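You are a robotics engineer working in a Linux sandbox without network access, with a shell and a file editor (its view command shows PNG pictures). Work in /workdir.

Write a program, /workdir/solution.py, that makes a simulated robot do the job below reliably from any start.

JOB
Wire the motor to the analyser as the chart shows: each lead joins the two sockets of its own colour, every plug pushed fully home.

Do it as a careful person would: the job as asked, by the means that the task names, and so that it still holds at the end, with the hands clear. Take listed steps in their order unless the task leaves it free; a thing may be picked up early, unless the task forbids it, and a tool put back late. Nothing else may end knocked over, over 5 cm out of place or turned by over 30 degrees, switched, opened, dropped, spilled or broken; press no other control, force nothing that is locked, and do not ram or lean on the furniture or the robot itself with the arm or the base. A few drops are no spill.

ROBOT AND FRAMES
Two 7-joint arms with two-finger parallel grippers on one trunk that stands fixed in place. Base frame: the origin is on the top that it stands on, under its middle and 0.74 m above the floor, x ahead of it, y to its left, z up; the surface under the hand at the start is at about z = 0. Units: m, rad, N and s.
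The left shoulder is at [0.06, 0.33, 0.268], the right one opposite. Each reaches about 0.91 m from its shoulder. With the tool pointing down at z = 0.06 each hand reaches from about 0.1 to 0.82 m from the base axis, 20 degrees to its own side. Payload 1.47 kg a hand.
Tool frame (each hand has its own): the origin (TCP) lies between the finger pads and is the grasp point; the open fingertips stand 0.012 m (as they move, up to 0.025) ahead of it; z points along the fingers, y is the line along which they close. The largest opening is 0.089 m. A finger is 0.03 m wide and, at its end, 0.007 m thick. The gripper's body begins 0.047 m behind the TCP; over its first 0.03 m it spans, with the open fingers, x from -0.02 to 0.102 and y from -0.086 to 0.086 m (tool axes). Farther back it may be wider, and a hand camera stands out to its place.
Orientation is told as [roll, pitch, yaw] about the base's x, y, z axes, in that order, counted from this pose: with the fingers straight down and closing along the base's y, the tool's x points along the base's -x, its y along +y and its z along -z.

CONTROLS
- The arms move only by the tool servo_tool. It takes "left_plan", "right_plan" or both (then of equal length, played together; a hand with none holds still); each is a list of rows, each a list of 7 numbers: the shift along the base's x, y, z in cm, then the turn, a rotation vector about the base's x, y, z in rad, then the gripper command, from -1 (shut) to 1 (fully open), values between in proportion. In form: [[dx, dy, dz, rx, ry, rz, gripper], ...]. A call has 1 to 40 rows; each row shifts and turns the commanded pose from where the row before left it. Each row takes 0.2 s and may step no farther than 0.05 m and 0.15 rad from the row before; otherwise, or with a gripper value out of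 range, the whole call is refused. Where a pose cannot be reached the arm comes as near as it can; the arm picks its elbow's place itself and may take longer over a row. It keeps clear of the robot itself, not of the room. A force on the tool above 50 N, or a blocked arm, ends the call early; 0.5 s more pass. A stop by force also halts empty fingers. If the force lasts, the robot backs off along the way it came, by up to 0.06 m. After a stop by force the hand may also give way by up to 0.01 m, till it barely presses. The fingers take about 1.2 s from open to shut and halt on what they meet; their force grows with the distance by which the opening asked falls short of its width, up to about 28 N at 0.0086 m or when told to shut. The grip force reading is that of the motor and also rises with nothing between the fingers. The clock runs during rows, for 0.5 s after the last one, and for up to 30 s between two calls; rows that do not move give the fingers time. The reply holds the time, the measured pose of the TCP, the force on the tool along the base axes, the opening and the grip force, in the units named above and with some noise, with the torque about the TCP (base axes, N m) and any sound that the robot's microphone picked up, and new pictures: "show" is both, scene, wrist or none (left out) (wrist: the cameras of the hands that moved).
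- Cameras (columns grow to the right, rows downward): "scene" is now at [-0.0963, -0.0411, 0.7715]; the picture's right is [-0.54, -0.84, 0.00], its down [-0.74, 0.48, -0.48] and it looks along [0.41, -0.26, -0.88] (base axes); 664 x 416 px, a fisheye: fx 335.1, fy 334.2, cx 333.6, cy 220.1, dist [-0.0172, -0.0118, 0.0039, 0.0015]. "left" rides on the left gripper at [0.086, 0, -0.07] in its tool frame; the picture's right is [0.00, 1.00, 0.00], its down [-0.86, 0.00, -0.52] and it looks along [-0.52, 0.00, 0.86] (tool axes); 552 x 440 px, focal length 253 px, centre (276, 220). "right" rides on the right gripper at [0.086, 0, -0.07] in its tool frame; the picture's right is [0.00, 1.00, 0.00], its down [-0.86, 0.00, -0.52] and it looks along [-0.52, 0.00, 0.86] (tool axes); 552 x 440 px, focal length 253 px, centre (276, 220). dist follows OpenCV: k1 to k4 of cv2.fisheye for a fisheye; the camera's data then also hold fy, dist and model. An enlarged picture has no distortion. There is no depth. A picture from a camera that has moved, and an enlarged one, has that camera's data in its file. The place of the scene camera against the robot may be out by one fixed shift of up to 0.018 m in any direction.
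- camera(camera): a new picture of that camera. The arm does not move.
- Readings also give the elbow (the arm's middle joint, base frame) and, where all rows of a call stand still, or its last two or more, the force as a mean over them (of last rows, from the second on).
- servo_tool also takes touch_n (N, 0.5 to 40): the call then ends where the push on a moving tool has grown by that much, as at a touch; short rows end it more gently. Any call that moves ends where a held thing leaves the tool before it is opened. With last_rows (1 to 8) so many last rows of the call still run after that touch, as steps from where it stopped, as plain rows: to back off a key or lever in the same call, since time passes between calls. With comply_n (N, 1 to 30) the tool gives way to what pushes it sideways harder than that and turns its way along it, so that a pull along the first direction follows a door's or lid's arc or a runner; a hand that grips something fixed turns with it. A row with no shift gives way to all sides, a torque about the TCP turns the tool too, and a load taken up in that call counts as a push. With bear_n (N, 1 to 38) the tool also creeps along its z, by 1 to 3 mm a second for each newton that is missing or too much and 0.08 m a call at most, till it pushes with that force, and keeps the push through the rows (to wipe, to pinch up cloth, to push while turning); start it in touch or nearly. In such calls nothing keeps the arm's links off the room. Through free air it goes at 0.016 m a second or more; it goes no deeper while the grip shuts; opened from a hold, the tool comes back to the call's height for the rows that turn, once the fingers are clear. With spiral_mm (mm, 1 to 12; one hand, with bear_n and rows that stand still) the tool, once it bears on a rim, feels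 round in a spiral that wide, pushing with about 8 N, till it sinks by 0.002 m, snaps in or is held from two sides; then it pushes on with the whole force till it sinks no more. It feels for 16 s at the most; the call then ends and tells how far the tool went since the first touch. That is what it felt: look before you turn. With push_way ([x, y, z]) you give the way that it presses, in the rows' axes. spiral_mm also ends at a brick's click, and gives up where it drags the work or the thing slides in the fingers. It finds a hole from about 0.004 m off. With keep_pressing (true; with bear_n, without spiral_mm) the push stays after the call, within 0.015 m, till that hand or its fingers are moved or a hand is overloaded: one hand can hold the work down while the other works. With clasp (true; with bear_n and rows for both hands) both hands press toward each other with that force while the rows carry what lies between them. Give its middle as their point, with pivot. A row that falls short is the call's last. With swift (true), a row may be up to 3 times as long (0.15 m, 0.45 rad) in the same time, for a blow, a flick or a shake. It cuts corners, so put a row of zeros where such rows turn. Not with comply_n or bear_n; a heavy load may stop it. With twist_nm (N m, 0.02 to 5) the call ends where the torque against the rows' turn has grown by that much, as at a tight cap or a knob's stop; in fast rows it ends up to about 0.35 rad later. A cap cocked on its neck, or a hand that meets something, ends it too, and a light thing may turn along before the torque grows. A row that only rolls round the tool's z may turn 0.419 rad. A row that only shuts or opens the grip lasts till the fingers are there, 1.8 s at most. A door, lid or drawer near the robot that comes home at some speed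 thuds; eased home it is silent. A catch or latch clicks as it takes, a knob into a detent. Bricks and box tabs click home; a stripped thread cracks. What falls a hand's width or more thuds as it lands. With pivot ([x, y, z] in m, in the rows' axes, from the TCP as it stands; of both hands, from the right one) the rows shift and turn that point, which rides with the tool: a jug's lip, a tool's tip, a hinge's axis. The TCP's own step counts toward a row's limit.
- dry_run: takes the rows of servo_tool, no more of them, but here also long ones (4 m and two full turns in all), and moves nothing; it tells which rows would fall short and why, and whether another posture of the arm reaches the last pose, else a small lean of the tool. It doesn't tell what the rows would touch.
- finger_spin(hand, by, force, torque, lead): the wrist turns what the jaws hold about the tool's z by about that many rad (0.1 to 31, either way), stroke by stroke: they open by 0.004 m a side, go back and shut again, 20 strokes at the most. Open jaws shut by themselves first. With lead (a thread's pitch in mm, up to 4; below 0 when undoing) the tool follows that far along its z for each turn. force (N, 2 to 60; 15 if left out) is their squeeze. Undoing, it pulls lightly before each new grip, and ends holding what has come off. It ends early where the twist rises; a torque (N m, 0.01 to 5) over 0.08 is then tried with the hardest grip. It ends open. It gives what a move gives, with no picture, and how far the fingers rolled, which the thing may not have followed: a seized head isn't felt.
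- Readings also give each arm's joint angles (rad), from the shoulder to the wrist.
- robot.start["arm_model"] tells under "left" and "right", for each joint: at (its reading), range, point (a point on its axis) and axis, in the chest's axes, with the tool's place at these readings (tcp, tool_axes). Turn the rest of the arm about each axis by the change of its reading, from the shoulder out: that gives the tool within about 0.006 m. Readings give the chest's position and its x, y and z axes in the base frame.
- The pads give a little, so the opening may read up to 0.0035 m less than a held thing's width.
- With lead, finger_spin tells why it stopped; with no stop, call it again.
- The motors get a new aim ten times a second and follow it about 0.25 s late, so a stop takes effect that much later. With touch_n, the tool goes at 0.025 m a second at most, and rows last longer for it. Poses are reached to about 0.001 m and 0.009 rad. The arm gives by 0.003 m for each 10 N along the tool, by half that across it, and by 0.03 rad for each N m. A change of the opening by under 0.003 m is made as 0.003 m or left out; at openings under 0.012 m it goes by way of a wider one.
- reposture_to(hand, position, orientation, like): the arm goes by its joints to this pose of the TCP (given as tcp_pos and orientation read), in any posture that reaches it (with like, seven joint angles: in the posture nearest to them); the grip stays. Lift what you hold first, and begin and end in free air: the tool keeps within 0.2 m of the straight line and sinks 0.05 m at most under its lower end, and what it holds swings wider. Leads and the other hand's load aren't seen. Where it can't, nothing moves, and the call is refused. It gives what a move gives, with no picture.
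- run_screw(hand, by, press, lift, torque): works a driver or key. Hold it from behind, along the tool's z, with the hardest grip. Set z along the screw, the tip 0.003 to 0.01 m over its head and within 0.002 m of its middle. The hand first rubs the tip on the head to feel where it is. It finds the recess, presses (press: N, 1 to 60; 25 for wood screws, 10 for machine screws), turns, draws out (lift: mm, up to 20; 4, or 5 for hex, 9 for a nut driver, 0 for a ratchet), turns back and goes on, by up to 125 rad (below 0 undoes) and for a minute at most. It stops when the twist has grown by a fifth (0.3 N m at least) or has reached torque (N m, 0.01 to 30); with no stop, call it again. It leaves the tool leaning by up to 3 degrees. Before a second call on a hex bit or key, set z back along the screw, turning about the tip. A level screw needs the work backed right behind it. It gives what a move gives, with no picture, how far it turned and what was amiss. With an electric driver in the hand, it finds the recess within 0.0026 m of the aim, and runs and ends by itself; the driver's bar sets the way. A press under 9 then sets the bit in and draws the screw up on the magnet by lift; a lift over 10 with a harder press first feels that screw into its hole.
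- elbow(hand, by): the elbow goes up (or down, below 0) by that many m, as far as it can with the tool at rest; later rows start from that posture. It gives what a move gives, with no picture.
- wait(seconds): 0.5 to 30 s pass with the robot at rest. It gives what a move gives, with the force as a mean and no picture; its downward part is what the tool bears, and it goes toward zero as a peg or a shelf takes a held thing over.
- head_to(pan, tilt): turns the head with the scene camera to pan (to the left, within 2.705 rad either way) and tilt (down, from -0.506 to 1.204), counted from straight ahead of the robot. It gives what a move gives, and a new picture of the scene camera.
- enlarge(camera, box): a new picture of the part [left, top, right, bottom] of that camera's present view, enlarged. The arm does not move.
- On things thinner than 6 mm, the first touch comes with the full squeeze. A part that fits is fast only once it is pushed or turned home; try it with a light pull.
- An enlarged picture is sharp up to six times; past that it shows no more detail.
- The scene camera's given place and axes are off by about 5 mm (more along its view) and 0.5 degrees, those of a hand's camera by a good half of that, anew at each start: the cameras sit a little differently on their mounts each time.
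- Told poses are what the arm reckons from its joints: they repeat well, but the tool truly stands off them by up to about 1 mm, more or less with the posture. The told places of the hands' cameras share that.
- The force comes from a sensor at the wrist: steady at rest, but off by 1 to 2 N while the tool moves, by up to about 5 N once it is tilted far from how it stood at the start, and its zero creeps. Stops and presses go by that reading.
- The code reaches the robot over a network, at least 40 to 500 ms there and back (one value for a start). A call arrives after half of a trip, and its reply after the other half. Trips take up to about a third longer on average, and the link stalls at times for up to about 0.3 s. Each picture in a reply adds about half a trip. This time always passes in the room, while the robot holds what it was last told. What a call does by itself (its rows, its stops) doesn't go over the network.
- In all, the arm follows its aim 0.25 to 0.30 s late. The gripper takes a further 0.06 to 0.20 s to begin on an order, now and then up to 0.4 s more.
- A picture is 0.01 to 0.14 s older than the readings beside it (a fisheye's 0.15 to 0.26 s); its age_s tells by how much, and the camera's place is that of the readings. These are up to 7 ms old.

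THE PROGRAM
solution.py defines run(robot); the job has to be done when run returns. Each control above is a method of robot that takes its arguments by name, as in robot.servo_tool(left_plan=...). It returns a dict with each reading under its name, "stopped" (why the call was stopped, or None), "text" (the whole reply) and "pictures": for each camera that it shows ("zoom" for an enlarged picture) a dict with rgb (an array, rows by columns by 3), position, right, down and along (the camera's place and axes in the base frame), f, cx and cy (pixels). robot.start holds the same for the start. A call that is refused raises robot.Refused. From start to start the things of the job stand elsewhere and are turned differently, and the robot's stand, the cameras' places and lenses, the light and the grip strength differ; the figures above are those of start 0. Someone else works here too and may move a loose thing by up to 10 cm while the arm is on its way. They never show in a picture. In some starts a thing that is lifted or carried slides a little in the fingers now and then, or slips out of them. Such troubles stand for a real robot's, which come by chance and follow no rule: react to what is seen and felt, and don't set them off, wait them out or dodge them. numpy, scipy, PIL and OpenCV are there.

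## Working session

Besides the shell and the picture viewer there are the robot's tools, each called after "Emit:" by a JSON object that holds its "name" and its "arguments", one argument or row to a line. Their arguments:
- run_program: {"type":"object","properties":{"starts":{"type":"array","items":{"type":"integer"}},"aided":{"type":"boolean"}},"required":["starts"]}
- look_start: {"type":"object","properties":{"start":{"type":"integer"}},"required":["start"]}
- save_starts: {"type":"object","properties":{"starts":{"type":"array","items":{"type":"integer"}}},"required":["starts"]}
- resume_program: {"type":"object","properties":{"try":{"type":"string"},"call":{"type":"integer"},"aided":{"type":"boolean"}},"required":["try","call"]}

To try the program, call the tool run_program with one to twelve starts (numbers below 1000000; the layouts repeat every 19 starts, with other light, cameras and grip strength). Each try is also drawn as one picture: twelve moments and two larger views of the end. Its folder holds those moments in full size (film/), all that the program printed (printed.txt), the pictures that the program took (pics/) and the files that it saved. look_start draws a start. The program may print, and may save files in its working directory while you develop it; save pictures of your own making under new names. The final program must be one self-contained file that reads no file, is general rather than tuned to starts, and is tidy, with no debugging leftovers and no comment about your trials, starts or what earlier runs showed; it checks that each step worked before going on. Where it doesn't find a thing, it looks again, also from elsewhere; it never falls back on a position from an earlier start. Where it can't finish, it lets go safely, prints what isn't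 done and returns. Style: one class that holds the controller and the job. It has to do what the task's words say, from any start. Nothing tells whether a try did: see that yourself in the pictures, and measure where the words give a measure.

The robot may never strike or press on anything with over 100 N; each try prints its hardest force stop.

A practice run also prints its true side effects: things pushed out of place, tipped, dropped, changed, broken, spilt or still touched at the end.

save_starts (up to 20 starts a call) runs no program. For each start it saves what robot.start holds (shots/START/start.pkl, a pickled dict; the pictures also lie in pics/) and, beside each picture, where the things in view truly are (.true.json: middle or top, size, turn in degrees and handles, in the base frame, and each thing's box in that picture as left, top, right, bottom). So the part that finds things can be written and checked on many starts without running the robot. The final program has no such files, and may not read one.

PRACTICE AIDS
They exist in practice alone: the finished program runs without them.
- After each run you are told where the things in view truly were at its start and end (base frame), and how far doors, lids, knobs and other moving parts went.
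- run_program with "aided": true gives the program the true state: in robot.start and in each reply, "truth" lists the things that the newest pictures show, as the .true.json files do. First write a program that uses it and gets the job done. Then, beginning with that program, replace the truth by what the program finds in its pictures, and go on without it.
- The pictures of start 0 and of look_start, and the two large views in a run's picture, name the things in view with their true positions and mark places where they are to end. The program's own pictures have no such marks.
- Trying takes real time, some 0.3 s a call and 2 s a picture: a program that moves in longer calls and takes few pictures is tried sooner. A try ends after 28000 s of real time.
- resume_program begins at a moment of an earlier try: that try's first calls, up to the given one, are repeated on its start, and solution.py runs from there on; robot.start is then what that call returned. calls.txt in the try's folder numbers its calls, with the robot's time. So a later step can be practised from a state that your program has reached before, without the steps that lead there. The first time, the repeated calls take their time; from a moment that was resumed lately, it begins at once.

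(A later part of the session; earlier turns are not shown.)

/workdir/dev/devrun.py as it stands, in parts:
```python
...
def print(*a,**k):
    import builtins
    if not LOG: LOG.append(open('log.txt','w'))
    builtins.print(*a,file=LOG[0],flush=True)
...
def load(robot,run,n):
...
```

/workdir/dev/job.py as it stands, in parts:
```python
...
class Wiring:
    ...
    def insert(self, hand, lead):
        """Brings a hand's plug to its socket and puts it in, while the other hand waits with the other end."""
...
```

Emit:
{"name": "run_program", "arguments": {
  "starts": [1041,1042,1043,1044,1045,1046,1047,1048,1049,1050,1051,1052]
}}

```text
start 1041: the program ran to its end; ended at 2008 s after 1015 calls; force stops 0; side effects: none; picture: runs/073_start1041/film.png
truly, at the start (base frame, m): blue phase lead middle [0.152, -0.227, 0.005]; blue phase plug middle [0.052, -0.179, 0.006], turned 89.0 degrees; blue phase plug middle [0.051, -0.221, 0.006], turned 89.0 degrees; yellow phase lead middle [0.348, 0.339, 0.003]; yellow phase plug middle [0.241, 0.356, 0.006], turned 92.0 degrees; yellow phase plug middle [0.243, 0.314, 0.006], turned 92.0 degrees; orange phase lead middle [0.331, 0.197, 0.003]; orange phase plug middle [0.235, 0.225, 0.006], turned 80.0 degrees; orange phase plug middle [0.228, 0.184, 0.006], turned 80.0 degrees; sensor lead middle [0.253, -0.323, 0.003]; sensor plug middle [0.175, -0.252, 0.006], turned 59.0 degrees; sensor plug middle [0.154, -0.288, 0.006], turned 59.0 degrees; wiring chart middle [0.51, 0.006, 0.133], turned -84.0 degrees; motor test rig middle [0.279, -0.041, 0.027], turned -100.0 degrees
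truly, at the end (base frame, m): blue phase lead middle [0.206, 0.013, 0.071]; blue phase plug middle [0.233, -0.098, 0.054], turned -161.0 degrees; blue phase plug middle [0.265, 0.087, 0.054], turned -98.0 degrees; yellow phase lead middle [0.191, -0.03, 0.087]; yellow phase plug middle [0.228, -0.127, 0.054], turned -102.0 degrees; yellow phase plug middle [0.259, 0.058, 0.054], turned -53.0 degrees; orange phase lead middle [0.189, -0.046, 0.085]; orange phase plug middle [0.223, -0.157, 0.054], turned 170.0 degrees; orange phase plug middle [0.254, 0.028, 0.054], turned -54.0 degrees; sensor lead middle [0.187, -0.035, 0.074]; sensor plug middle [0.238, -0.066, 0.057], turned -101.0 degrees; sensor plug middle [0.249, -0.003, 0.057], turned 80.0 degrees
setback: stopped in row 3 (right hand): the held thing left the tool; the commanded pose is now the measured one

start 1042: the program ran to its end; ended at 1639 s after 896 calls; force stops 0; side effects: none; picture: runs/073_start1042/film.png
truly, at the start (base frame, m): blue phase lead middle [0.441, -0.217, 0.003]; blue phase plug middle [0.333, -0.211, 0.006], turned 98.0 degrees; blue phase plug middle [0.339, -0.253, 0.006], turned 98.0 degrees; yellow phase lead middle [0.305, 0.308, 0.003]; yellow phase plug middle [0.211, 0.36, 0.006], turned 72.0 degrees; yellow phase plug middle [0.197, 0.321, 0.006], turned 72.0 degrees; orange phase lead middle [0.243, 0.228, 0.003]; orange phase plug middle [0.143, 0.269, 0.006], turned 79.0 degrees; orange phase plug middle [0.134, 0.228, 0.006], turned 79.0 degrees; sensor lead middle [0.281, -0.304, 0.003]; sensor plug middle [0.196, -0.241, 0.006], turned 65.0 degrees; sensor plug middle [0.178, -0.279, 0.006], turned 65.0 degrees; wiring chart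 middle [0.535, 0.06, 0.133], turned -91.0 degrees; motor test rig middle [0.27, 0.008, 0.027], turned -106.0 degrees
truly, at the end (base frame, m): blue phase lead middle [0.194, 0.055, 0.08]; blue phase plug middle [0.218, -0.044, 0.054], turned -108.0 degrees; blue phase plug middle [0.27, 0.137, 0.054], turned -58.0 degrees; yellow phase lead middle [0.203, 0.02, 0.072]; yellow phase plug middle [0.262, 0.108, 0.054], turned -61.0 degrees; yellow phase plug middle [0.21, -0.072, 0.054], turned -61.0 degrees; orange phase lead middle [0.21, -0.005, 0.087]; orange phase plug middle [0.254, 0.079, 0.054], turned -61.0 degrees; orange phase plug middle [0.202, -0.101, 0.054], turned -74.0 degrees; sensor lead middle [0.187, 0.024, 0.054]; sensor plug middle [0.227, -0.013, 0.057], turned -107.0 degrees; sensor plug middle [0.245, 0.049, 0.057], turned -107.0 degrees; wiring chart middle [0.535, 0.06, 0.133], turned -91.0 degrees

start 1043: the program ran to its end; ended at 1849 s after 889 calls; force stops 0; side effects: none; picture: runs/073_start1043/film.png
truly, at the start (base frame, m): blue phase lead middle [0.26, -0.176, 0.003]; blue phase plug middle [0.169, -0.113, 0.006], turned 74.0 degrees; blue phase plug middle [0.157, -0.153, 0.006], turned 74.0 degrees; yellow phase lead middle [0.31, 0.278, 0.003]; yellow phase plug middle [0.206, 0.308, 0.006], turned 85.0 degrees; yellow phase plug middle [0.202, 0.267, 0.006], turned 85.0 degrees; orange phase lead middle [0.419, 0.203, 0.003]; orange phase plug middle [0.317, 0.239, 0.006], turned 82.0 degrees; orange phase plug middle [0.31, 0.198, 0.006], turned 82.0 degrees; sensor lead middle [0.454, -0.418, 0.003]; sensor plug middle [0.377, -0.346, 0.006], turned 58.0 degrees; sensor plug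 middle [0.355, -0.381, 0.006], turned 58.0 degrees; motor test rig middle [0.364, -0.037, 0.027], turned -75.0 degrees; wiring chart middle [0.643, -0.091, 0.133], turned -97.0 degrees
truly, at the end (base frame, m): blue phase lead middle [0.271, -0.025, 0.086]; blue phase plug middle [0.345, -0.108, 0.054], turned -124.0 degrees; blue phase plug middle [0.298, 0.074, 0.054], turned -74.0 degrees; yellow phase lead middle [0.28, -0.063, 0.084]; yellow phase plug middle [0.353, -0.137, 0.054], turned -80.0 degrees; yellow phase plug middle [0.306, 0.045, 0.054], turned -28.0 degrees; orange phase lead middle [0.284, -0.085, 0.096]; orange phase plug middle [0.36, -0.166, 0.054], turned -117.0 degrees; orange phase plug middle [0.313, 0.016, 0.054], turned -74.0 degrees; sensor lead middle [0.274, -0.067, 0.07]; sensor plug middle [0.337, -0.078, 0.057], turned -76.0 degrees; sensor plug middle [0.321, -0.016, 0.057], turned -76.0 degrees; wiring chart middle [0.643, -0.091, 0.133], turned -97.0 degrees

start 1044: the program ran to its end; ended at 4177 s after 1803 calls; force stops 0; side effects: none; picture: runs/073_start1044/film.png
truly, at the start (base frame, m): blue phase lead middle [0.218, -0.152, 0.003]; blue phase plug middle [0.124, -0.099, 0.006], turned 72.0 degrees; blue phase plug middle [0.111, -0.139, 0.006], turned 72.0 degrees; yellow phase lead middle [0.26, 0.293, 0.003]; yellow phase plug middle [0.155, 0.319, 0.006], turned 87.0 degrees; yellow phase plug middle [0.152, 0.278, 0.006], turned 87.0 degrees; orange phase lead middle [0.351, 0.266, 0.004]; orange phase plug middle [0.246, 0.295, 0.007], turned 85.0 degrees; orange phase plug middle [0.243, 0.253, 0.006], turned 86.0 degrees; sensor lead middle [0.375, -0.248, 0.003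]; sensor plug middle [0.269, -0.248, 0.006], turned 101.0 degrees; sensor plug middle [0.277, -0.289, 0.006], turned 101.0 degrees; wiring chart middle [0.564, 0.11, 0.133], turned -98.0 degrees; motor test rig middle [0.278, 0.03, 0.027], turned -97.0 degrees
truly, at the end (base frame, m): blue phase lead middle [0.194, 0.068, 0.088]; blue phase plug middle [0.234, -0.029, 0.054], turned -100.0 degrees; blue phase plug middle [0.258, 0.158, 0.054], turned -52.0 degrees; yellow phase lead middle [0.191, 0.046, 0.082]; yellow phase plug middle [0.23, -0.059, 0.054], turned -143.0 degrees; yellow phase plug middle [0.254, 0.128, 0.054], turned -97.0 degrees; orange phase lead middle [0.187, 0.015, 0.086]; orange phase plug middle [0.226, -0.088, 0.054], turned -144.0 degrees; orange phase plug middle [0.251, 0.098, 0.054], turned -94.0 degrees; sensor lead middle [0.267, -0.164, 0.025]; sensor plug middle [0.268, -0.159, 0.009], turned 60.0 degrees; sensor plug middle [0.21, -0.173, 0.009], turned 155.0 degrees; wiring chart middle [0.564, 0.11, 0.133], turned -98.0 degrees
setback: the black plug does not find its socket
setback: the black plug does not find its socket
setback: the black plug is caught askew
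setback: the black plug is not seen hanging at the catching place
setback: the black plug is not seen hanging at the catching place
setback: the black plug is not seen hanging at the catching place
setback: the black plug is not seen hanging at the catching place
setback: the black plug is not seen hanging at the catching place
setback: the black plug is not seen hanging at the catching place
setback: the black plug is not seen hanging at the catching place
setback: the black plug is caught askew
setback: the black plug is not seen hanging at the catching place
setback: the black plug is not seen hanging at the catching place
setback: the black plug is not seen hanging at the catching place
not done: the black plug in the motor
not done: the black plug in the analyser

start 1045: the program ran to its end; ended at 1769 s after 895 calls; force stops 0; side effects: none; picture: runs/073_start1045/film.png
truly, at the start (base frame, m): blue phase lead middle [0.315, -0.232, 0.004]; blue phase plug middle [0.255, -0.146, 0.006], turned 81.0 degrees; blue phase plug middle [0.248, -0.187, 0.006], turned 81.0 degrees; yellow phase lead middle [0.308, 0.246, 0.003]; yellow phase plug middle [0.211, 0.294, 0.006], turned 75.0 degrees; yellow phase plug middle [0.2, 0.253, 0.006], turned 75.0 degrees; orange phase lead middle [0.301, 0.138, 0.003]; orange phase plug middle [0.194, 0.155, 0.006], turned 92.0 degrees; orange phase plug middle [0.196, 0.113, 0.006], turned 92.0 degrees; sensor lead middle [0.254, -0.234, 0.003]; sensor plug middle [0.153, -0.196, 0.006], turned 102.0 degrees; sensor plug middle [0.161, -0.237, 0.006], turned 102.0 degrees; wiring chart middle [0.613, -0.073, 0.133], turned -101.0 degrees; motor test rig middle [0.375, -0.053, 0.027],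 turned -91.0 degrees
truly, at the end (base frame, m): blue phase lead middle [0.319, -0.022, 0.071]; blue phase plug middle [0.338, -0.116, 0.054], turned 41.0 degrees; blue phase plug middle [0.342, 0.072, 0.054], turned -83.0 degrees; yellow phase lead middle [0.286, -0.049, 0.091]; yellow phase plug middle [0.337, -0.146, 0.054], turned -120.0 degrees; yellow phase plug middle [0.341, 0.042, 0.054], turned -88.0 degrees; orange phase lead middle [0.285, -0.077, 0.096]; orange phase plug middle [0.337, -0.176, 0.054], turned -136.0 degrees; orange phase plug middle [0.341, 0.012, 0.054], turned -87.0 degrees; sensor lead middle [0.283, -0.026, 0.078]; sensor plug middle [0.339, -0.084, 0.057], turned -93.0 degrees; sensor plug middle [0.34, -0.02, 0.057], turned -89.0 degrees; wiring chart middle [0.613, -0.073, 0.133], turned -101.0 degrees

start 1046: the program ran to its end; ended at 1722 s after 914 calls; force stops 0; side effects: none; picture: runs/073_start1046/film.png
truly, at the start (base frame, m): blue phase lead middle [0.3, -0.241, 0.003]; blue phase plug middle [0.193, -0.224, 0.006], turned 92.0 degrees; blue phase plug middle [0.195, -0.266, 0.006], turned 92.0 degrees; yellow phase lead middle [0.217, 0.189, 0.008]; yellow phase plug middle [0.109, 0.165, 0.006], turned 123.0 degrees; yellow phase plug middle [0.132, 0.13, 0.006], turned 123.0 degrees; orange phase lead middle [0.308, 0.182, 0.003]; orange phase plug middle [0.206, 0.218, 0.006], turned 82.0 degrees; orange phase plug middle [0.2, 0.177, 0.006], turned 82.0 degrees; sensor lead middle [0.301, -0.387, 0.003]; sensor plug middle [0.204, -0.344, 0.006], turned 77.0 degrees; sensor plug middle [0.195, -0.385, 0.006], turned 77.0 degrees; wiring chart middle [0.56, -0.043, 0.133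], turned -92.0 degrees; motor test rig middle [0.341, -0.043, 0.027], turned -89.0 degrees
truly, at the end (base frame, m): blue phase lead middle [0.251, -0.015, 0.097]; blue phase plug middle [0.305, -0.107, 0.054], turned -93.0 degrees; blue phase plug middle [0.303, 0.08, 0.054], turned -58.0 degrees; yellow phase lead middle [0.256, -0.036, 0.079]; yellow phase plug middle [0.306, -0.137, 0.054], turned -135.0 degrees; yellow phase plug middle [0.304, 0.051, 0.054], turned -85.0 degrees; orange phase lead middle [0.251, -0.072, 0.098]; orange phase plug middle [0.306, -0.167, 0.054], turned -122.0 degrees; orange phase plug middle [0.304, 0.021, 0.054], turned -88.0 degrees; sensor lead middle [0.245, -0.05, 0.069]; sensor plug middle [0.305, -0.075, 0.057], turned -90.0 degrees; sensor plug middle [0.304, -0.011, 0.057], turned -91.0 degrees

start 1047: the program ran to its end; ended at 1762 s after 911 calls; force stops 0; side effects: none; picture: runs/073_start1047/film.png
truly, at the start (base frame, m): blue phase lead middle [0.403, -0.207, 0.003]; blue phase plug middle [0.295, -0.226, 0.006], turned 115.0 degrees; blue phase plug middle [0.312, -0.264, 0.006], turned 115.0 degrees; yellow phase lead middle [0.296, 0.229, 0.003]; yellow phase plug middle [0.191, 0.257, 0.006], turned 86.0 degrees; yellow phase plug middle [0.188, 0.215, 0.006], turned 86.0 degrees; orange phase lead middle [0.28, 0.147, 0.003]; orange phase plug middle [0.175, 0.139, 0.006], turned 99.0 degrees; orange phase plug middle [0.182, 0.098, 0.006], turned 99.0 degrees; sensor lead middle [0.45, -0.344, 0.003]; sensor plug middle [0.357, -0.356, 0.006], turned 125.0 degrees; sensor plug middle [0.381, -0.39, 0.006], turned 125.0 degrees; wiring chart middle [0.595,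 -0.127, 0.133], turned -90.0 degrees; motor test rig middle [0.346, -0.025, 0.027], turned -81.0 degrees
truly, at the end (base frame, m): blue phase lead middle [0.254, -0.01, 0.103]; blue phase plug middle [0.321, -0.094, 0.054], turned -91.0 degrees; blue phase plug middle [0.292, 0.091, 0.054], turned -35.0 degrees; yellow phase lead middle [0.258, -0.038, 0.091]; yellow phase plug middle [0.326, -0.124, 0.054], turned -110.0 degrees; yellow phase plug middle [0.296, 0.062, 0.054], turned -78.0 degrees; orange phase lead middle [0.265, -0.072, 0.094]; orange phase plug middle [0.33, -0.154, 0.054], turned -82.0 degrees; orange phase plug middle [0.301, 0.032, 0.054], turned -35.0 degrees; sensor lead middle [0.267, -0.047, 0.091]; sensor plug middle [0.316, -0.062, 0.057], turned -81.0 degrees; sensor plug middle [0.306, 0.001, 0.057], turned -83.0 degrees; wiring chart middle [0.595, -0.127, 0.133], turned -90.0 degrees

start 1048: the program ran to its end; ended at 2022 s after 1049 calls; force stops 0; side effects: none; picture: runs/073_start1048/film.png
truly, at the start (base frame, m): blue phase lead middle [0.409, -0.269, 0.003]; blue phase plug middle [0.317, -0.213, 0.006], turned 69.0 degrees; blue phase plug middle [0.302, -0.252, 0.006], turned 69.0 degrees; yellow phase lead middle [0.446, 0.405, 0.003]; yellow phase plug middle [0.338, 0.412, 0.006], turned 98.0 degrees; yellow phase plug middle [0.343, 0.37, 0.006], turned 98.0 degrees; orange phase lead middle [0.383, 0.21, 0.02]; orange phase plug middle [0.346, 0.253, 0.006], turned 56.0 degrees; orange phase plug middle [0.323, 0.218, 0.006], turned 56.0 degrees; sensor lead middle [0.36, -0.365, 0.003]; sensor plug middle [0.275, -0.301, 0.006], turned 64.0 degrees; sensor plug middle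 [0.257, -0.339, 0.006], turned 64.0 degrees; wiring chart middle [0.531, 0.077, 0.133], turned -88.0 degrees; motor test rig middle [0.25, 0.013, 0.027], turned -91.0 degrees
truly, at the end (base frame, m): blue phase lead middle [0.163, 0.041, 0.085]; blue phase plug middle [0.214, -0.05, 0.054], turned -94.0 degrees; blue phase plug middle [0.216, 0.138, 0.054], turned -45.0 degrees; yellow phase lead middle [0.17, 0.017, 0.074]; yellow phase plug middle [0.213, -0.08, 0.054], turned -178.0 degrees; yellow phase plug middle [0.216, 0.108, 0.054], turned 3.0 degrees; orange phase lead middle [0.167, -0.005, 0.087]; orange phase plug middle [0.213, -0.11, 0.054], turned -135.0 degrees; orange phase plug middle [0.215, 0.078, 0.054], turned -89.0 degrees; sensor lead middle [0.159, 0.01, 0.062]; sensor plug middle [0.214, -0.018, 0.057], turned -92.0 degrees; sensor plug middle [0.215, 0.046, 0.057], turned -91.0 degrees; wiring chart middle [0.531, 0.077, 0.133], turned -88.0 degrees
setback: the yellow plug is caught askew
setback: the orange plug is not seen hanging at the catching place
setback: the orange plug is caught askew

start 1049: the program ran to its end; ended at 1665 s after 884 calls; force stops 0; side effects: none; picture: runs/073_start1049/film.png
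truly, at the start (base frame, m): blue phase lead middle [0.281, -0.201, 0.003]; blue phase plug middle [0.182, -0.167, 0.006], turned 118.0 degrees; blue phase plug middle [0.202, -0.204, 0.006], turned 118.0 degrees; yellow phase lead middle [0.276, 0.276, 0.003]; yellow phase plug middle [0.169, 0.26, 0.006], turned 109.0 degrees; yellow phase plug middle [0.183, 0.221, 0.006], turned 109.0 degrees; orange phase lead middle [0.375, 0.183, 0.003]; orange phase plug middle [0.268, 0.198, 0.006], turned 93.0 degrees; orange phase plug middle [0.27, 0.156, 0.006], turned 93.0 degrees; sensor lead middle [0.367, -0.327, 0.003]; sensor plug middle [0.268, -0.288, 0.006], turned 80.0 degrees; sensor plug middle [0.261, -0.33, 0.006], turned 80.0 degrees; motor test rig middle [0.359, -0.044, 0.027], turned -73.0 degrees; wiring chart middle [0.63, -0.022, 0.133], turned -102.0 degrees
truly, at the end (base frame, m): blue phase lead middle [0.262, -0.031, 0.096]; blue phase plug middle [0.343, -0.116, 0.054], turned -75.0 degrees; blue phase plug middle [0.288, 0.064, 0.054], turned -100.0 degrees; yellow phase lead middle [0.272, -0.068, 0.089]; yellow phase plug middle [0.352, -0.144, 0.054], turned -101.0 degrees; yellow phase plug middle [0.297, 0.035, 0.054], turned -69.0 degrees; orange phase lead middle [0.281, -0.096, 0.1]; orange phase plug middle [0.361, -0.173, 0.054], turned -115.0 degrees; orange phase plug middle [0.306, 0.007, 0.054], turned -72.0 degrees; sensor lead middle [0.268, -0.077, 0.07]; sensor plug middle [0.333, -0.085, 0.057], turned -74.0 degrees; sensor plug middle [0.315, -0.024, 0.057], turned -74.0 degrees

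start 1050: the program ran to its end; ended at 2529 s after 1373 calls; force stops 0; side effects: none; picture: runs/073_start1050/film.png
truly, at the start (base frame, m): blue phase lead middle [0.269, -0.145, 0.003]; blue phase plug middle [0.179, -0.082, 0.006], turned 79.0 degrees; blue phase plug middle [0.171, -0.123, 0.006], turned 79.0 degrees; yellow phase lead middle [0.246, 0.243, 0.003]; yellow phase plug middle [0.159, 0.242, 0.006], turned 71.0 degrees; yellow phase plug middle [0.145, 0.203, 0.006], turned 71.0 degrees; orange phase lead middle [0.404, 0.248, 0.003]; orange phase plug middle [0.321, 0.277, 0.006], turned 78.0 degrees; orange phase plug middle [0.312, 0.236, 0.006], turned 78.0 degrees; sensor lead middle [0.347, -0.315, 0.003]; sensor plug middle [0.249, -0.275, 0.006], turned 79.0 degrees; sensor plug middle [0.241, -0.316, 0.006], turned 79.0 degrees; motor test rig middle [0.323, 0.036, 0.027], turned -94.0 degrees; wiring chart middle [0.575, 0.08, 0.133], turned -81.0 degrees
truly, at the end (base frame, m): blue phase lead middle [0.243, 0.078, 0.085]; blue phase plug middle [0.283, -0.025, 0.054], turned -139.0 degrees; blue phase plug middle [0.296, 0.162, 0.054], turned -83.0 degrees; yellow phase lead middle [0.251, 0.042, 0.077]; yellow phase plug middle [0.28, -0.055, 0.054], turned 140.0 degrees; yellow phase plug middle [0.294, 0.132, 0.054], turned 94.0 degrees; orange phase lead middle [0.249, 0.003, 0.083]; orange phase plug middle [0.278, -0.085, 0.054], turned -50.0 degrees; orange phase plug middle [0.292, 0.102, 0.054], turned -49.0 degrees; sensor lead middle [0.238, 0.035, 0.055]; sensor plug middle [0.285, 0.007, 0.057], turned -95.0 degrees; sensor plug middle [0.29, 0.07, 0.057], turned -96.0 degrees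; wiring chart middle [0.575, 0.08, 0.133], turned -81.0 degrees

start 1051: the program ran to its end; ended at 1693 s after 928 calls; force stops 0; side effects: none; picture: runs/073_start1051/film.png
truly, at the start (base frame, m): blue phase lead middle [0.42, -0.341, 0.003]; blue phase plug middle [0.318, -0.306, 0.006], turned 82.0 degrees; blue phase plug middle [0.312, -0.347, 0.006], turned 82.0 degrees; yellow phase lead middle [0.223, 0.254, 0.003]; yellow phase plug middle [0.115, 0.243, 0.006], turned 107.0 degrees; yellow phase plug middle [0.127, 0.203, 0.006], turned 107.0 degrees; orange phase lead middle [0.306, 0.197, 0.003]; orange phase plug middle [0.205, 0.158, 0.006], turned 122.0 degrees; orange phase plug middle [0.228, 0.122, 0.006], turned 122.0 degrees; sensor lead middle [0.306, -0.408, 0.003]; sensor plug middle [0.203, -0.383, 0.006], turned 88.0 degrees; sensor plug middle [0.201, -0.425, 0.006], turned 87.0 degrees; wiring chart middle [0.552, -0.034, 0.133], turned -91.0 degrees; motor test rig middle [0.254, -0.077, 0.027], turned -91.0 degrees
truly, at the end (base frame, m): blue phase lead middle [0.167, -0.048, 0.085]; blue phase plug middle [0.217, -0.141, 0.054], turned -128.0 degrees; blue phase plug middle [0.22, 0.047, 0.054], turned -55.0 degrees; yellow phase lead middle [0.184, -0.086, 0.075]; yellow phase plug middle [0.219, 0.017, 0.054], turned -17.0 degrees; yellow phase plug middle [0.217, -0.171, 0.054], turned -50.0 degrees; orange phase lead middle [0.165, -0.102, 0.092]; orange phase plug middle [0.217, -0.201, 0.054], turned -135.0 degrees; orange phase plug middle [0.219, -0.013, 0.054], turned -87.0 degrees; sensor lead middle [0.169, -0.083, 0.056]; sensor plug middle [0.218, -0.109, 0.057], turned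 -91.0 degrees; sensor plug middle [0.219, -0.045, 0.057], turned -91.0 degrees

start 1052: the program ran to its end; ended at 1853 s after 904 calls; force stops 0; side effects: none; picture: runs/073_start1052/film.png
truly, at the start (base frame, m): blue phase lead middle [0.141, -0.133, 0.025]; blue phase plug middle [0.041, -0.123, 0.006], turned 97.0 degrees; blue phase plug middle [0.045, -0.165, 0.006], turned 97.0 degrees; yellow phase lead middle [0.327, 0.391, 0.003]; yellow phase plug middle [0.22, 0.377, 0.006], turned 109.0 degrees; yellow phase plug middle [0.233, 0.337, 0.006], turned 109.0 degrees; orange phase lead middle [0.242, 0.222, 0.003]; orange phase plug middle [0.138, 0.253, 0.006], turned 84.0 degrees; orange phase plug middle [0.134, 0.211, 0.006], turned 84.0 degrees; sensor lead middle [0.317, -0.231, 0.003]; sensor plug middle [0.218, -0.268, 0.006], turned 122.0 degrees; sensor plug middle [0.24, -0.304, 0.006], turned 122.0 degrees; wiring chart middle [0.519, -0.085, 0.133], turned -79.0 degrees; motor test rig middle [0.214, 0.002, 0.027], turned -78.0 degrees
truly, at the end (base frame, m): blue phase lead middle [0.124, 0.021, 0.078]; blue phase plug middle [0.192, -0.068, 0.054], turned -165.0 degrees; yellow phase lead middle [0.13, -0.019, 0.081]; yellow phase plug middle [0.199, -0.098, 0.054], turned -81.0 degrees; yellow phase plug middle [0.159, 0.086, 0.054], turned -31.0 degrees; orange phase lead middle [0.132, -0.046, 0.093]; orange phase plug middle [0.205, -0.127, 0.054], turned -93.0 degrees; orange phase plug middle [0.165, 0.057, 0.054], turned -77.0 degrees; sensor lead middle [0.141, -0.011, 0.067]; sensor plug middle [0.185, -0.037, 0.057], turned -79.0 degrees; sensor plug middle [0.172, 0.025, 0.057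], turned -78.0 degrees; wiring chart middle [0.519, -0.085, 0.133], turned -79.0 degrees
```

```bash
cd /workdir; ls runs/073_start1044/pics | grep png | wc -l; cat mont.py; python3 - <<'E'
import glob,json,os
d='runs/073_start1044'
calls=[l.split() for l in open(d+'/calls.txt')]
pc=[c for c in calls if c[3] in('head_to','camera','enlarge')]
fs=[f for f in sorted(glob.glob(d+'/pics/*.png'),key=lambda f:int(os.path.basename(f).split('_')[0])) if '/000_' not in f]
print(len(pc),len(fs))
for c,f in list(zip(pc[::-1],fs[::-1]))[::-1][:75]:
    j=json.load(open(f[:-4]+'.json')); print(c[0],c[1],os.path.basename(f),[round(x,2) for x in j['position']])
E
```

```text
238
import sys, cv2, numpy as np, glob, os
def mont(files, out, cols=2, scale=1.0):
    ims=[]
    for f in files:
        im=cv2.imread(f) if isinstance(f,str) else f
        if scale!=1: im=cv2.resize(im,None,fx=scale,fy=scale,interpolation=cv2.INTER_AREA if scale<1 else cv2.INTER_CUBIC)
        if isinstance(f,str): cv2.putText(im,os.path.basename(f)[:-4],(3,14),0,0.5,(255,0,255),1)
        ims.append(im)
    h=max(i.shape[0] for i in ims); w=max(i.shape[1] for i in ims)
    rows=(len(ims)+cols-1)//cols
    M=np.zeros((rows*h,cols*w,3),np.uint8)
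    for k,i in enumerate(ims): M[k//cols*h:k//cols*h+i.shape[0],k%cols*w:k%cols*w+i.shape[1]]=i
    cv2.imwrite(out,M)
if __name__=='__main__':
    # mont.py run cols scale n1 n2 ...
    run=glob.glob(f'runs/{sys.argv[1]}*')[0]
    fs=[]
    for n in sys.argv[4:]:
        if '-' in n:
            a,b=n.split('-')
            for k in range(int(a),int(b)+1): fs+=sorted(glob.glob(f'{run}/pics/{k:03d}_*.png'))
        else: fs+=sorted(glob.glob(f'{run}/pics/{int(n):03d}_*.png'))
    mont(fs,'tmp/m.png',int(sys.argv[2]),float(sys.argv[3]))
235 235
3 5.0 003_scene.png [-0.09, 0.0, 0.77]
4 5.4 004_scene.png [-0.09, 0.0, 0.77]
6 8.5 006_zoom.png [0.12, 0.06, 0.29]
8 13.8 009_zoom.png [0.33, 0.03, 0.29]
10 17.5 011_zoom.png [0.22, -0.06, 0.29]
13 23.1 015_zoom.png [0.14, 0.05, 0.29]
15 28.4 018_zoom.png [0.35, 0.02, 0.29]
17 31.2 020_scene.png [-0.09, 0.0, 0.77]
18 31.7 021_zoom.png [-0.09, 0.0, 0.77]
19 32.0 022_zoom.png [-0.09, 0.0, 0.77]
20 33.1 023_zoom.png [-0.09, 0.0, 0.77]
21 33.5 024_zoom.png [-0.09, 0.0, 0.77]
24 42.2 029_zoom.png [0.19, -0.27, 0.27]
38 96.3 050_zoom.png [0.33, 0.21, 0.45]
40 98.5 052_zoom.png [0.24, 0.23, 0.45]
43 101.7 056_zoom.png [0.29, 0.22, 0.3]
51 127.8 067_zoom.png [0.33, 0.21, 0.45]
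53 129.8 069_zoom.png [0.24, 0.23, 0.45]
56 133.1 072_zoom.png [0.29, 0.22, 0.3]
64 159.3 083_zoom.png [0.33, 0.21, 0.45]
66 161.1 085_zoom.png [0.24, 0.23, 0.45]
69 164.5 088_zoom.png [0.29, 0.22, 0.3]
74 174.5 094_zoom.png [0.28, 0.14, 0.26]
96 229.1 121_zoom.png [0.24, -0.23, 0.45]
98 231.2 123_zoom.png [0.33, -0.21, 0.45]
101 234.5 126_zoom.png [0.29, -0.22, 0.3]
108 260.1 135_zoom.png [0.24, -0.23, 0.45]
110 261.9 137_zoom.png [0.33, -0.21, 0.45]
113 265.3 140_zoom.png [0.29, -0.22, 0.3]
118 274.9 146_zoom.png [0.25, -0.12, 0.29]
138 327.3 169_zoom.png [0.36, -0.01, 0.11]
147 341.9 179_zoom.png [0.35, -0.01, 0.08]
165 368.5 198_zoom.png [0.35, -0.01, 0.06]
184 395.4 218_zoom.png [0.35, -0.01, 0.07]
200 419.3 235_zoom.png [0.35, -0.01, 0.05]
216 442.5 252_zoom.png [0.35, -0.01, 0.06]
236 470.6 274_zoom.png [0.35, -0.01, 0.07]
255 498.6 294_zoom.png [0.35, -0.01, 0.06]
279 532.7 319_zoom.png [0.35, -0.01, 0.07]
298 558.9 339_zoom.png [0.35, -0.01, 0.07]
321 609.1 363_zoom.png [0.37, 0.05, 0.11]
332 626.3 375_zoom.png [0.36, 0.05, 0.09]
351 652.9 395_zoom.png [0.37, 0.05, 0.08]
386 733.4 432_zoom.png [0.36, -0.01, 0.08]
406 770.8 453_zoom.png [0.35, -0.01, 0.08]
424 797.0 471_zoom.png [0.35, -0.01, 0.06]
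442 822.1 490_zoom.png [0.35, -0.01, 0.06]
458 845.9 507_zoom.png [0.35, -0.01, 0.07]
477 873.1 526_zoom.png [0.35, -0.01, 0.06]
497 901.3 547_zoom.png [0.35, -0.01, 0.07]
512 923.7 562_zoom.png [0.35, -0.01, 0.06]
527 946.1 578_zoom.png [0.35, -0.01, 0.07]
544 971.3 595_zoom.png [0.35, -0.01, 0.07]
590 1094.5 644_zoom.png [0.18, -0.21, 0.45]
592 1096.5 646_zoom.png [0.27, -0.23, 0.45]
595 1099.9 649_zoom.png [0.22, -0.22, 0.3]
600 1111.3 654_zoom.png [0.31, -0.09, 0.25]
622 1165.6 677_zoom.png [0.33, 0.21, 0.45]
624 1167.5 679_zoom.png [0.24, 0.22, 0.45]
627 1170.8 682_zoom.png [0.29, 0.22, 0.3]
631 1195.1 686_zoom.png [0.33, 0.21, 0.45]
633 1197.1 688_zoom.png [0.24, 0.23, 0.45]
636 1200.4 691_zoom.png [0.29, 0.22, 0.3]
640 1234.6 696_zoom.png [0.33, 0.21, 0.45]
642 1236.7 698_zoom.png [0.24, 0.23, 0.45]
645 1240.0 701_zoom.png [0.29, 0.22, 0.3]
662 1297.9 718_zoom.png [0.41, 0.16, 0.45]
664 1299.8 721_zoom.png [0.33, 0.21, 0.45]
667 1303.2 724_zoom.png [0.37, 0.19, 0.3]
671 1327.8 728_zoom.png [0.41, 0.16, 0.45]
673 1329.8 730_zoom.png [0.33, 0.21, 0.45]
676 1333.1 733_zoom.png [0.37, 0.18, 0.3]
680 1367.5 737_zoom.png [0.41, 0.16, 0.45]
682 1369.5 740_zoom.png [0.33, 0.21, 0.45]
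685 1372.7 743_zoom.png [0.37, 0.19, 0.3]
```

View /workdir/runs/073_start1044/film.png

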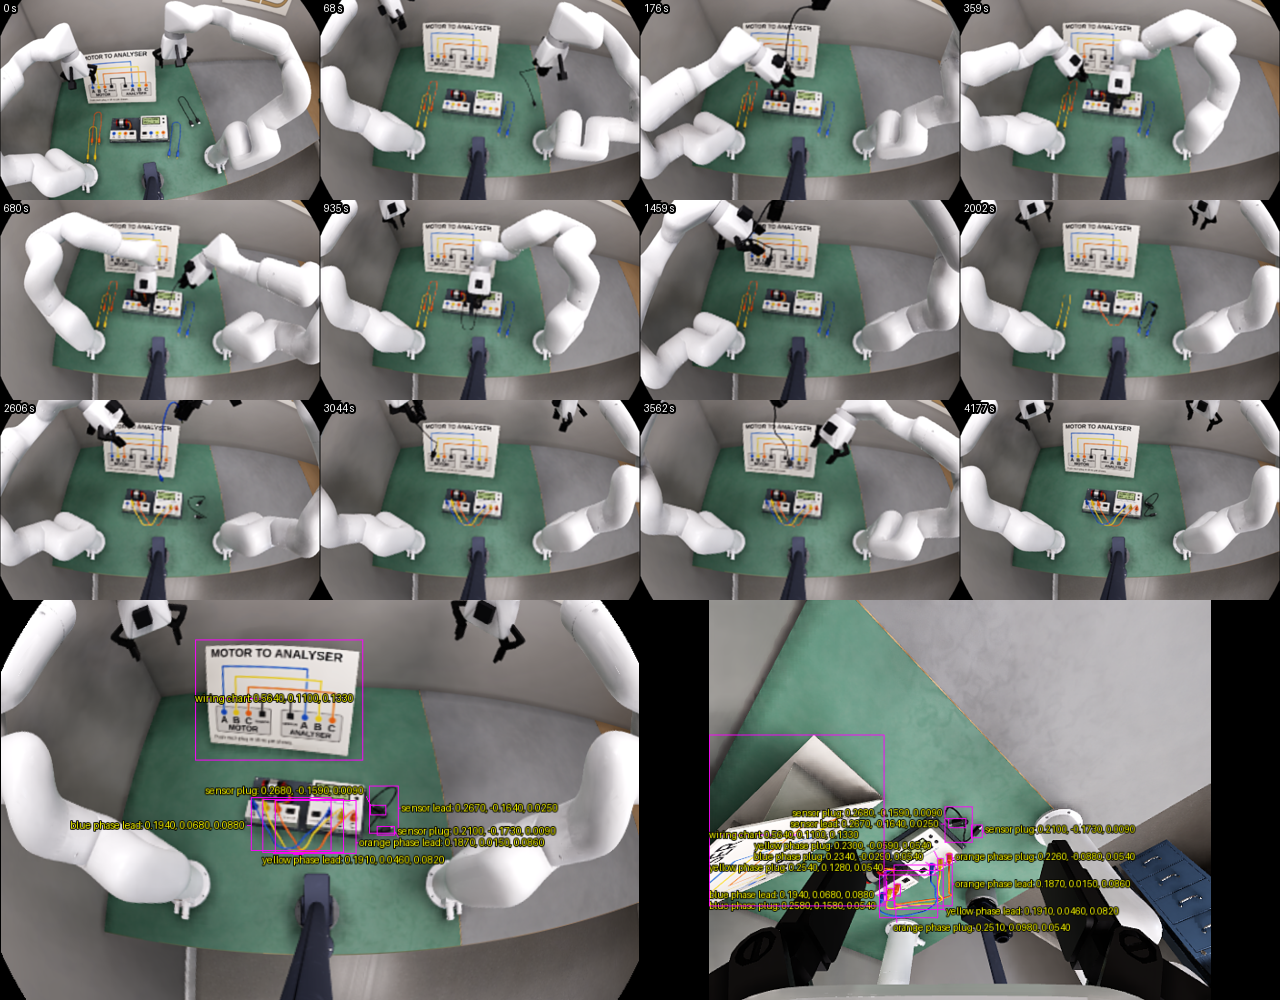

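```bash
cd /workdir; python3 mont.py 073_start1044 4 0.55 140 146 169 179 198 218 235 252 274 294 319 339 363 375 395 432 453 471 490 507; cp tmp/m.png tmp/m1.png; python3 mont.py 073_start1044 4 0.55 644 646 649 654 677 679 682 686 688 691 696 698 701 718 721 724 728 730 733 743
```

```text
(no output)
```

View /workdir/tmp/m1.png

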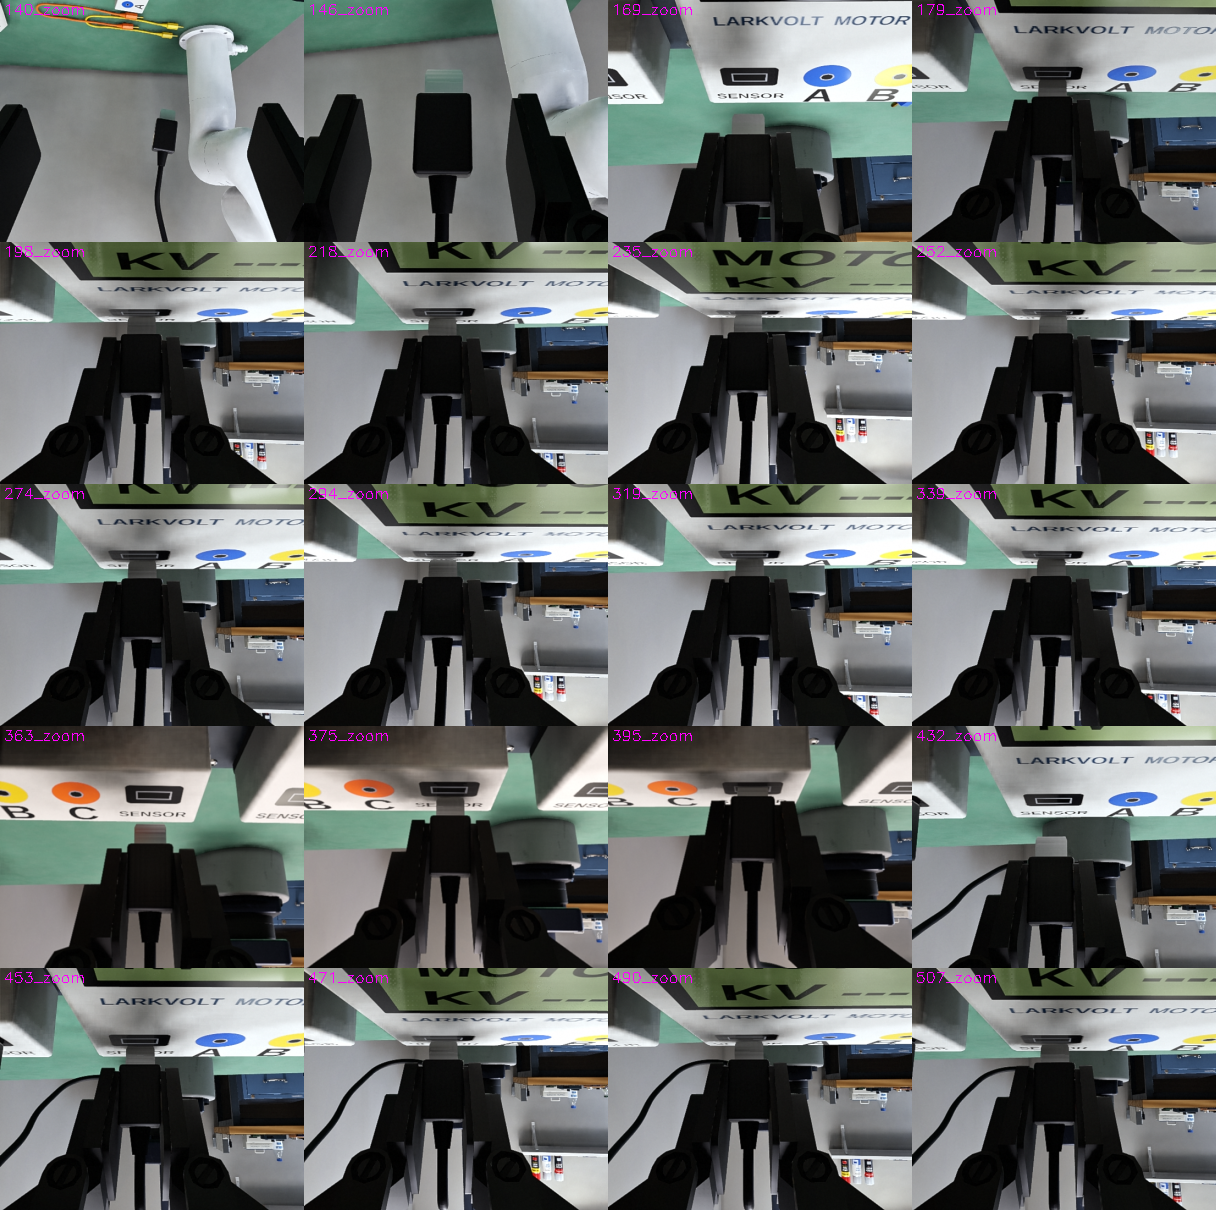

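View /workdir/tmp/m.png

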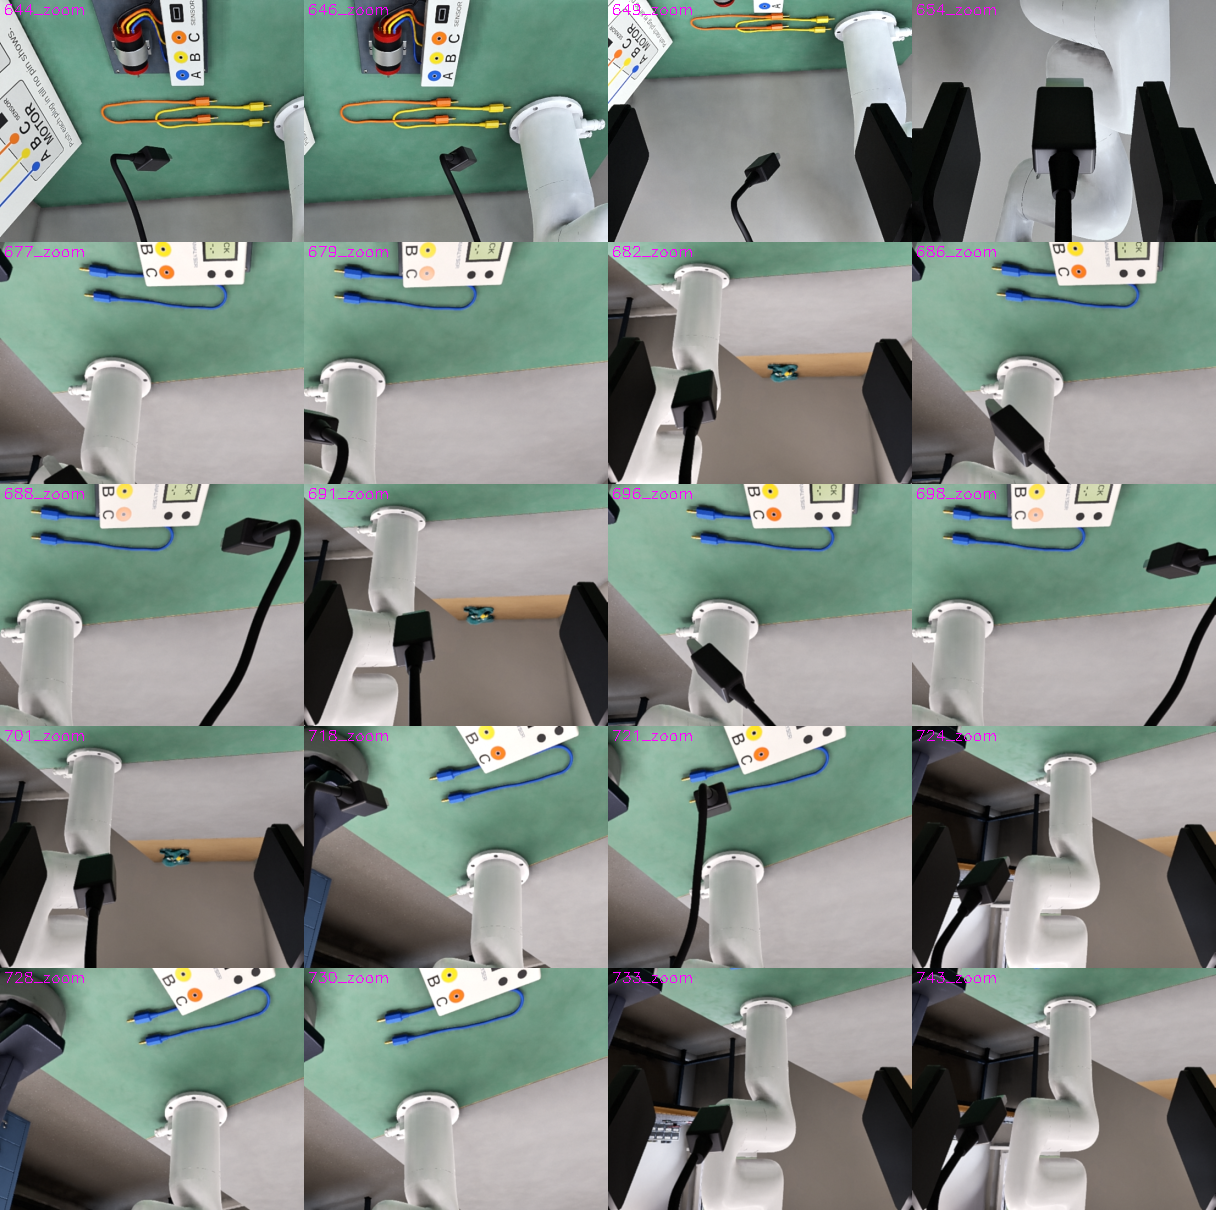

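```bash
cd /workdir; cat > solution.py <<'E'
import sys; sys.path.insert(0,'/workdir/dev'); import devrun
def run(robot):
    devrun.go(robot,setbacks=3,plugs=2)
E
python3 - <<'E'
import glob,json,os
d='runs/073_start1050'
calls=[l.split() for l in open(d+'/calls.txt')]
pc=[c for c in calls if c[3] in('head_to','camera','enlarge')]
fs=[f for f in sorted(glob.glob(d+'/pics/*.png'),key=lambda f:int(os.path.basename(f).split('_')[0])) if '/000_' not in f]
out=[]
for c,f in list(zip(pc[::-1],fs[::-1]))[::-1]:
    j=json.load(open(f[:-4]+'.json')); p=j['position']
    out.append('%s:%s'%(os.path.basename(f).split('_')[0],'S' if p[2]>0.7 else '%.2f,%.2f'%(p[1],p[2])))
print(' '.join(out))
E
```

```text
003:S 004:S 006:0.05,0.29 009:0.03,0.29 012:0.05,0.29 015:0.03,0.29 018:S 019:S 020:S 021:S 022:S 026:-0.27,0.30 047:0.21,0.45 049:0.23,0.45 053:0.22,0.30 059:0.14,0.29 087:-0.23,0.45 089:-0.21,0.45 092:-0.22,0.30 098:-0.12,0.25 124:-0.00,0.11 137:-0.00,0.09 158:-0.00,0.08 200:0.06,0.11 210:0.06,0.10 231:0.06,0.08 261:0.10,0.28 265:-0.06,0.28 267:S 268:S 272:0.24,0.31 289:0.21,0.45 291:0.23,0.45 294:0.22,0.30 304:0.21,0.45 306:0.23,0.45 309:0.22,0.30 314:0.08,0.30 340:-0.23,0.45 342:-0.21,0.45 345:-0.22,0.30 353:-0.23,0.45 355:-0.21,0.45 358:-0.22,0.30 363:-0.12,0.32 386:-0.07,0.11 397:-0.07,0.10 415:-0.06,0.09 451:0.12,0.11 459:0.12,0.09 476:0.12,0.08 504:0.10,0.27 508:-0.06,0.28 510:S 511:S 514:-0.11,0.27 530:-0.23,0.45 532:-0.21,0.45 536:-0.22,0.30 541:-0.14,0.30 564:0.21,0.45 566:0.23,0.45 569:0.22,0.30 574:0.10,0.27 597:0.15,0.11 604:0.15,0.09 627:0.16,0.08 662:-0.04,0.11 673:-0.03,0.09 689:-0.03,0.08 733:0.10,0.28 737:-0.06,0.28 739:S 740:S 743:0.30,0.24 761:0.21,0.45 763:0.23,0.45 766:0.22,0.30 771:0.14,0.29 795:-0.23,0.45 797:-0.21,0.45 800:-0.22,0.30 805:-0.11,0.26 827:-0.10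,0.11 835:-0.09,0.09 858:-0.09,0.09 883:-0.09,0.09 905:-0.10,0.08 940:0.09,0.11 948:0.10,0.09 967:0.09,0.08 997:0.10,0.28 1001:-0.06,0.28 1003:S 1004:S 1022:-0.21,0.45 1024:-0.16,0.45 1027:-0.19,0.30 1032:-0.11,0.25 1054:-0.10,0.11 1078:-0.09,0.10 1096:-0.10,0.08 1144:0.09,0.11 1166:0.10,0.10 1186:0.09,0.09 1214:0.10,0.28 1218:-0.06,0.28 1220:S 1221:S 1238:-0.21,0.45 1240:-0.23,0.45 1243:-0.22,0.30 1248:-0.21,0.45 1250:-0.23,0.45 1253:-0.22,0.30 1257:-0.21,0.45 1259:-0.23,0.45 1262:-0.22,0.30 1267:-0.11,0.26 1288:-0.09,0.11 1309:-0.09,0.10 1327:-0.10,0.09 1362:0.09,0.11 1387:0.09,0.10 1407:0.09,0.10 1436:0.10,0.28 1440:-0.06,0.28 1442:S 1443:S
```

Emit:
{"name": "run_program", "arguments": {
  "starts": [1044],
  "aided": true
}}

```text
start 1044: the program ran to its end; ended at 547 s after 295 calls; force stops 0; side effects: none; picture: runs/074_start1044/film.png
truly, at the start (base frame, m): blue phase lead middle [0.218, -0.152, 0.003]; blue phase plug middle [0.124, -0.099, 0.006], turned 72.0 degrees; blue phase plug middle [0.111, -0.139, 0.006], turned 72.0 degrees; yellow phase lead middle [0.26, 0.293, 0.003]; yellow phase plug middle [0.155, 0.319, 0.006], turned 87.0 degrees; yellow phase plug middle [0.152, 0.278, 0.006], turned 87.0 degrees; orange phase lead middle [0.351, 0.266, 0.004]; orange phase plug middle [0.246, 0.295, 0.007], turned 85.0 degrees; orange phase plug middle [0.243, 0.253, 0.006], turned 86.0 degrees; sensor lead middle [0.375, -0.248, 0.003]; sensor plug middle [0.269, -0.248, 0.006], turned 101.0 degrees; sensor plug middle [0.277, -0.289, 0.006], turned 101.0 degrees; wiring chart middle [0.564, 0.11, 0.133], turned -98.0 degrees; motor test rig middle [0.278, 0.03, 0.027], turned -97.0 degrees
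truly, at the end (base frame, m): blue phase lead middle [0.218, -0.152, 0.003]; blue phase plug middle [0.124, -0.099, 0.006], turned 72.0 degrees; blue phase plug middle [0.111, -0.139, 0.006], turned 72.0 degrees; yellow phase lead middle [0.26, 0.293, 0.003]; yellow phase plug middle [0.155, 0.319, 0.006], turned 87.0 degrees; yellow phase plug middle [0.152, 0.278, 0.006], turned 87.0 degrees; orange phase lead middle [0.351, 0.266, 0.004]; orange phase plug middle [0.246, 0.295, 0.007], turned 85.0 degrees; orange phase plug middle [0.243, 0.253, 0.006], turned 86.0 degrees; sensor lead middle [0.178, 0.035, 0.089]; sensor plug middle [0.238, 0.003, 0.057], turned -98.0 degrees; sensor plug middle [0.246, 0.067, 0.056], turned -98.0 degrees; wiring chart middle [0.564, 0.11, 0.133], turned -98.0 degrees
```

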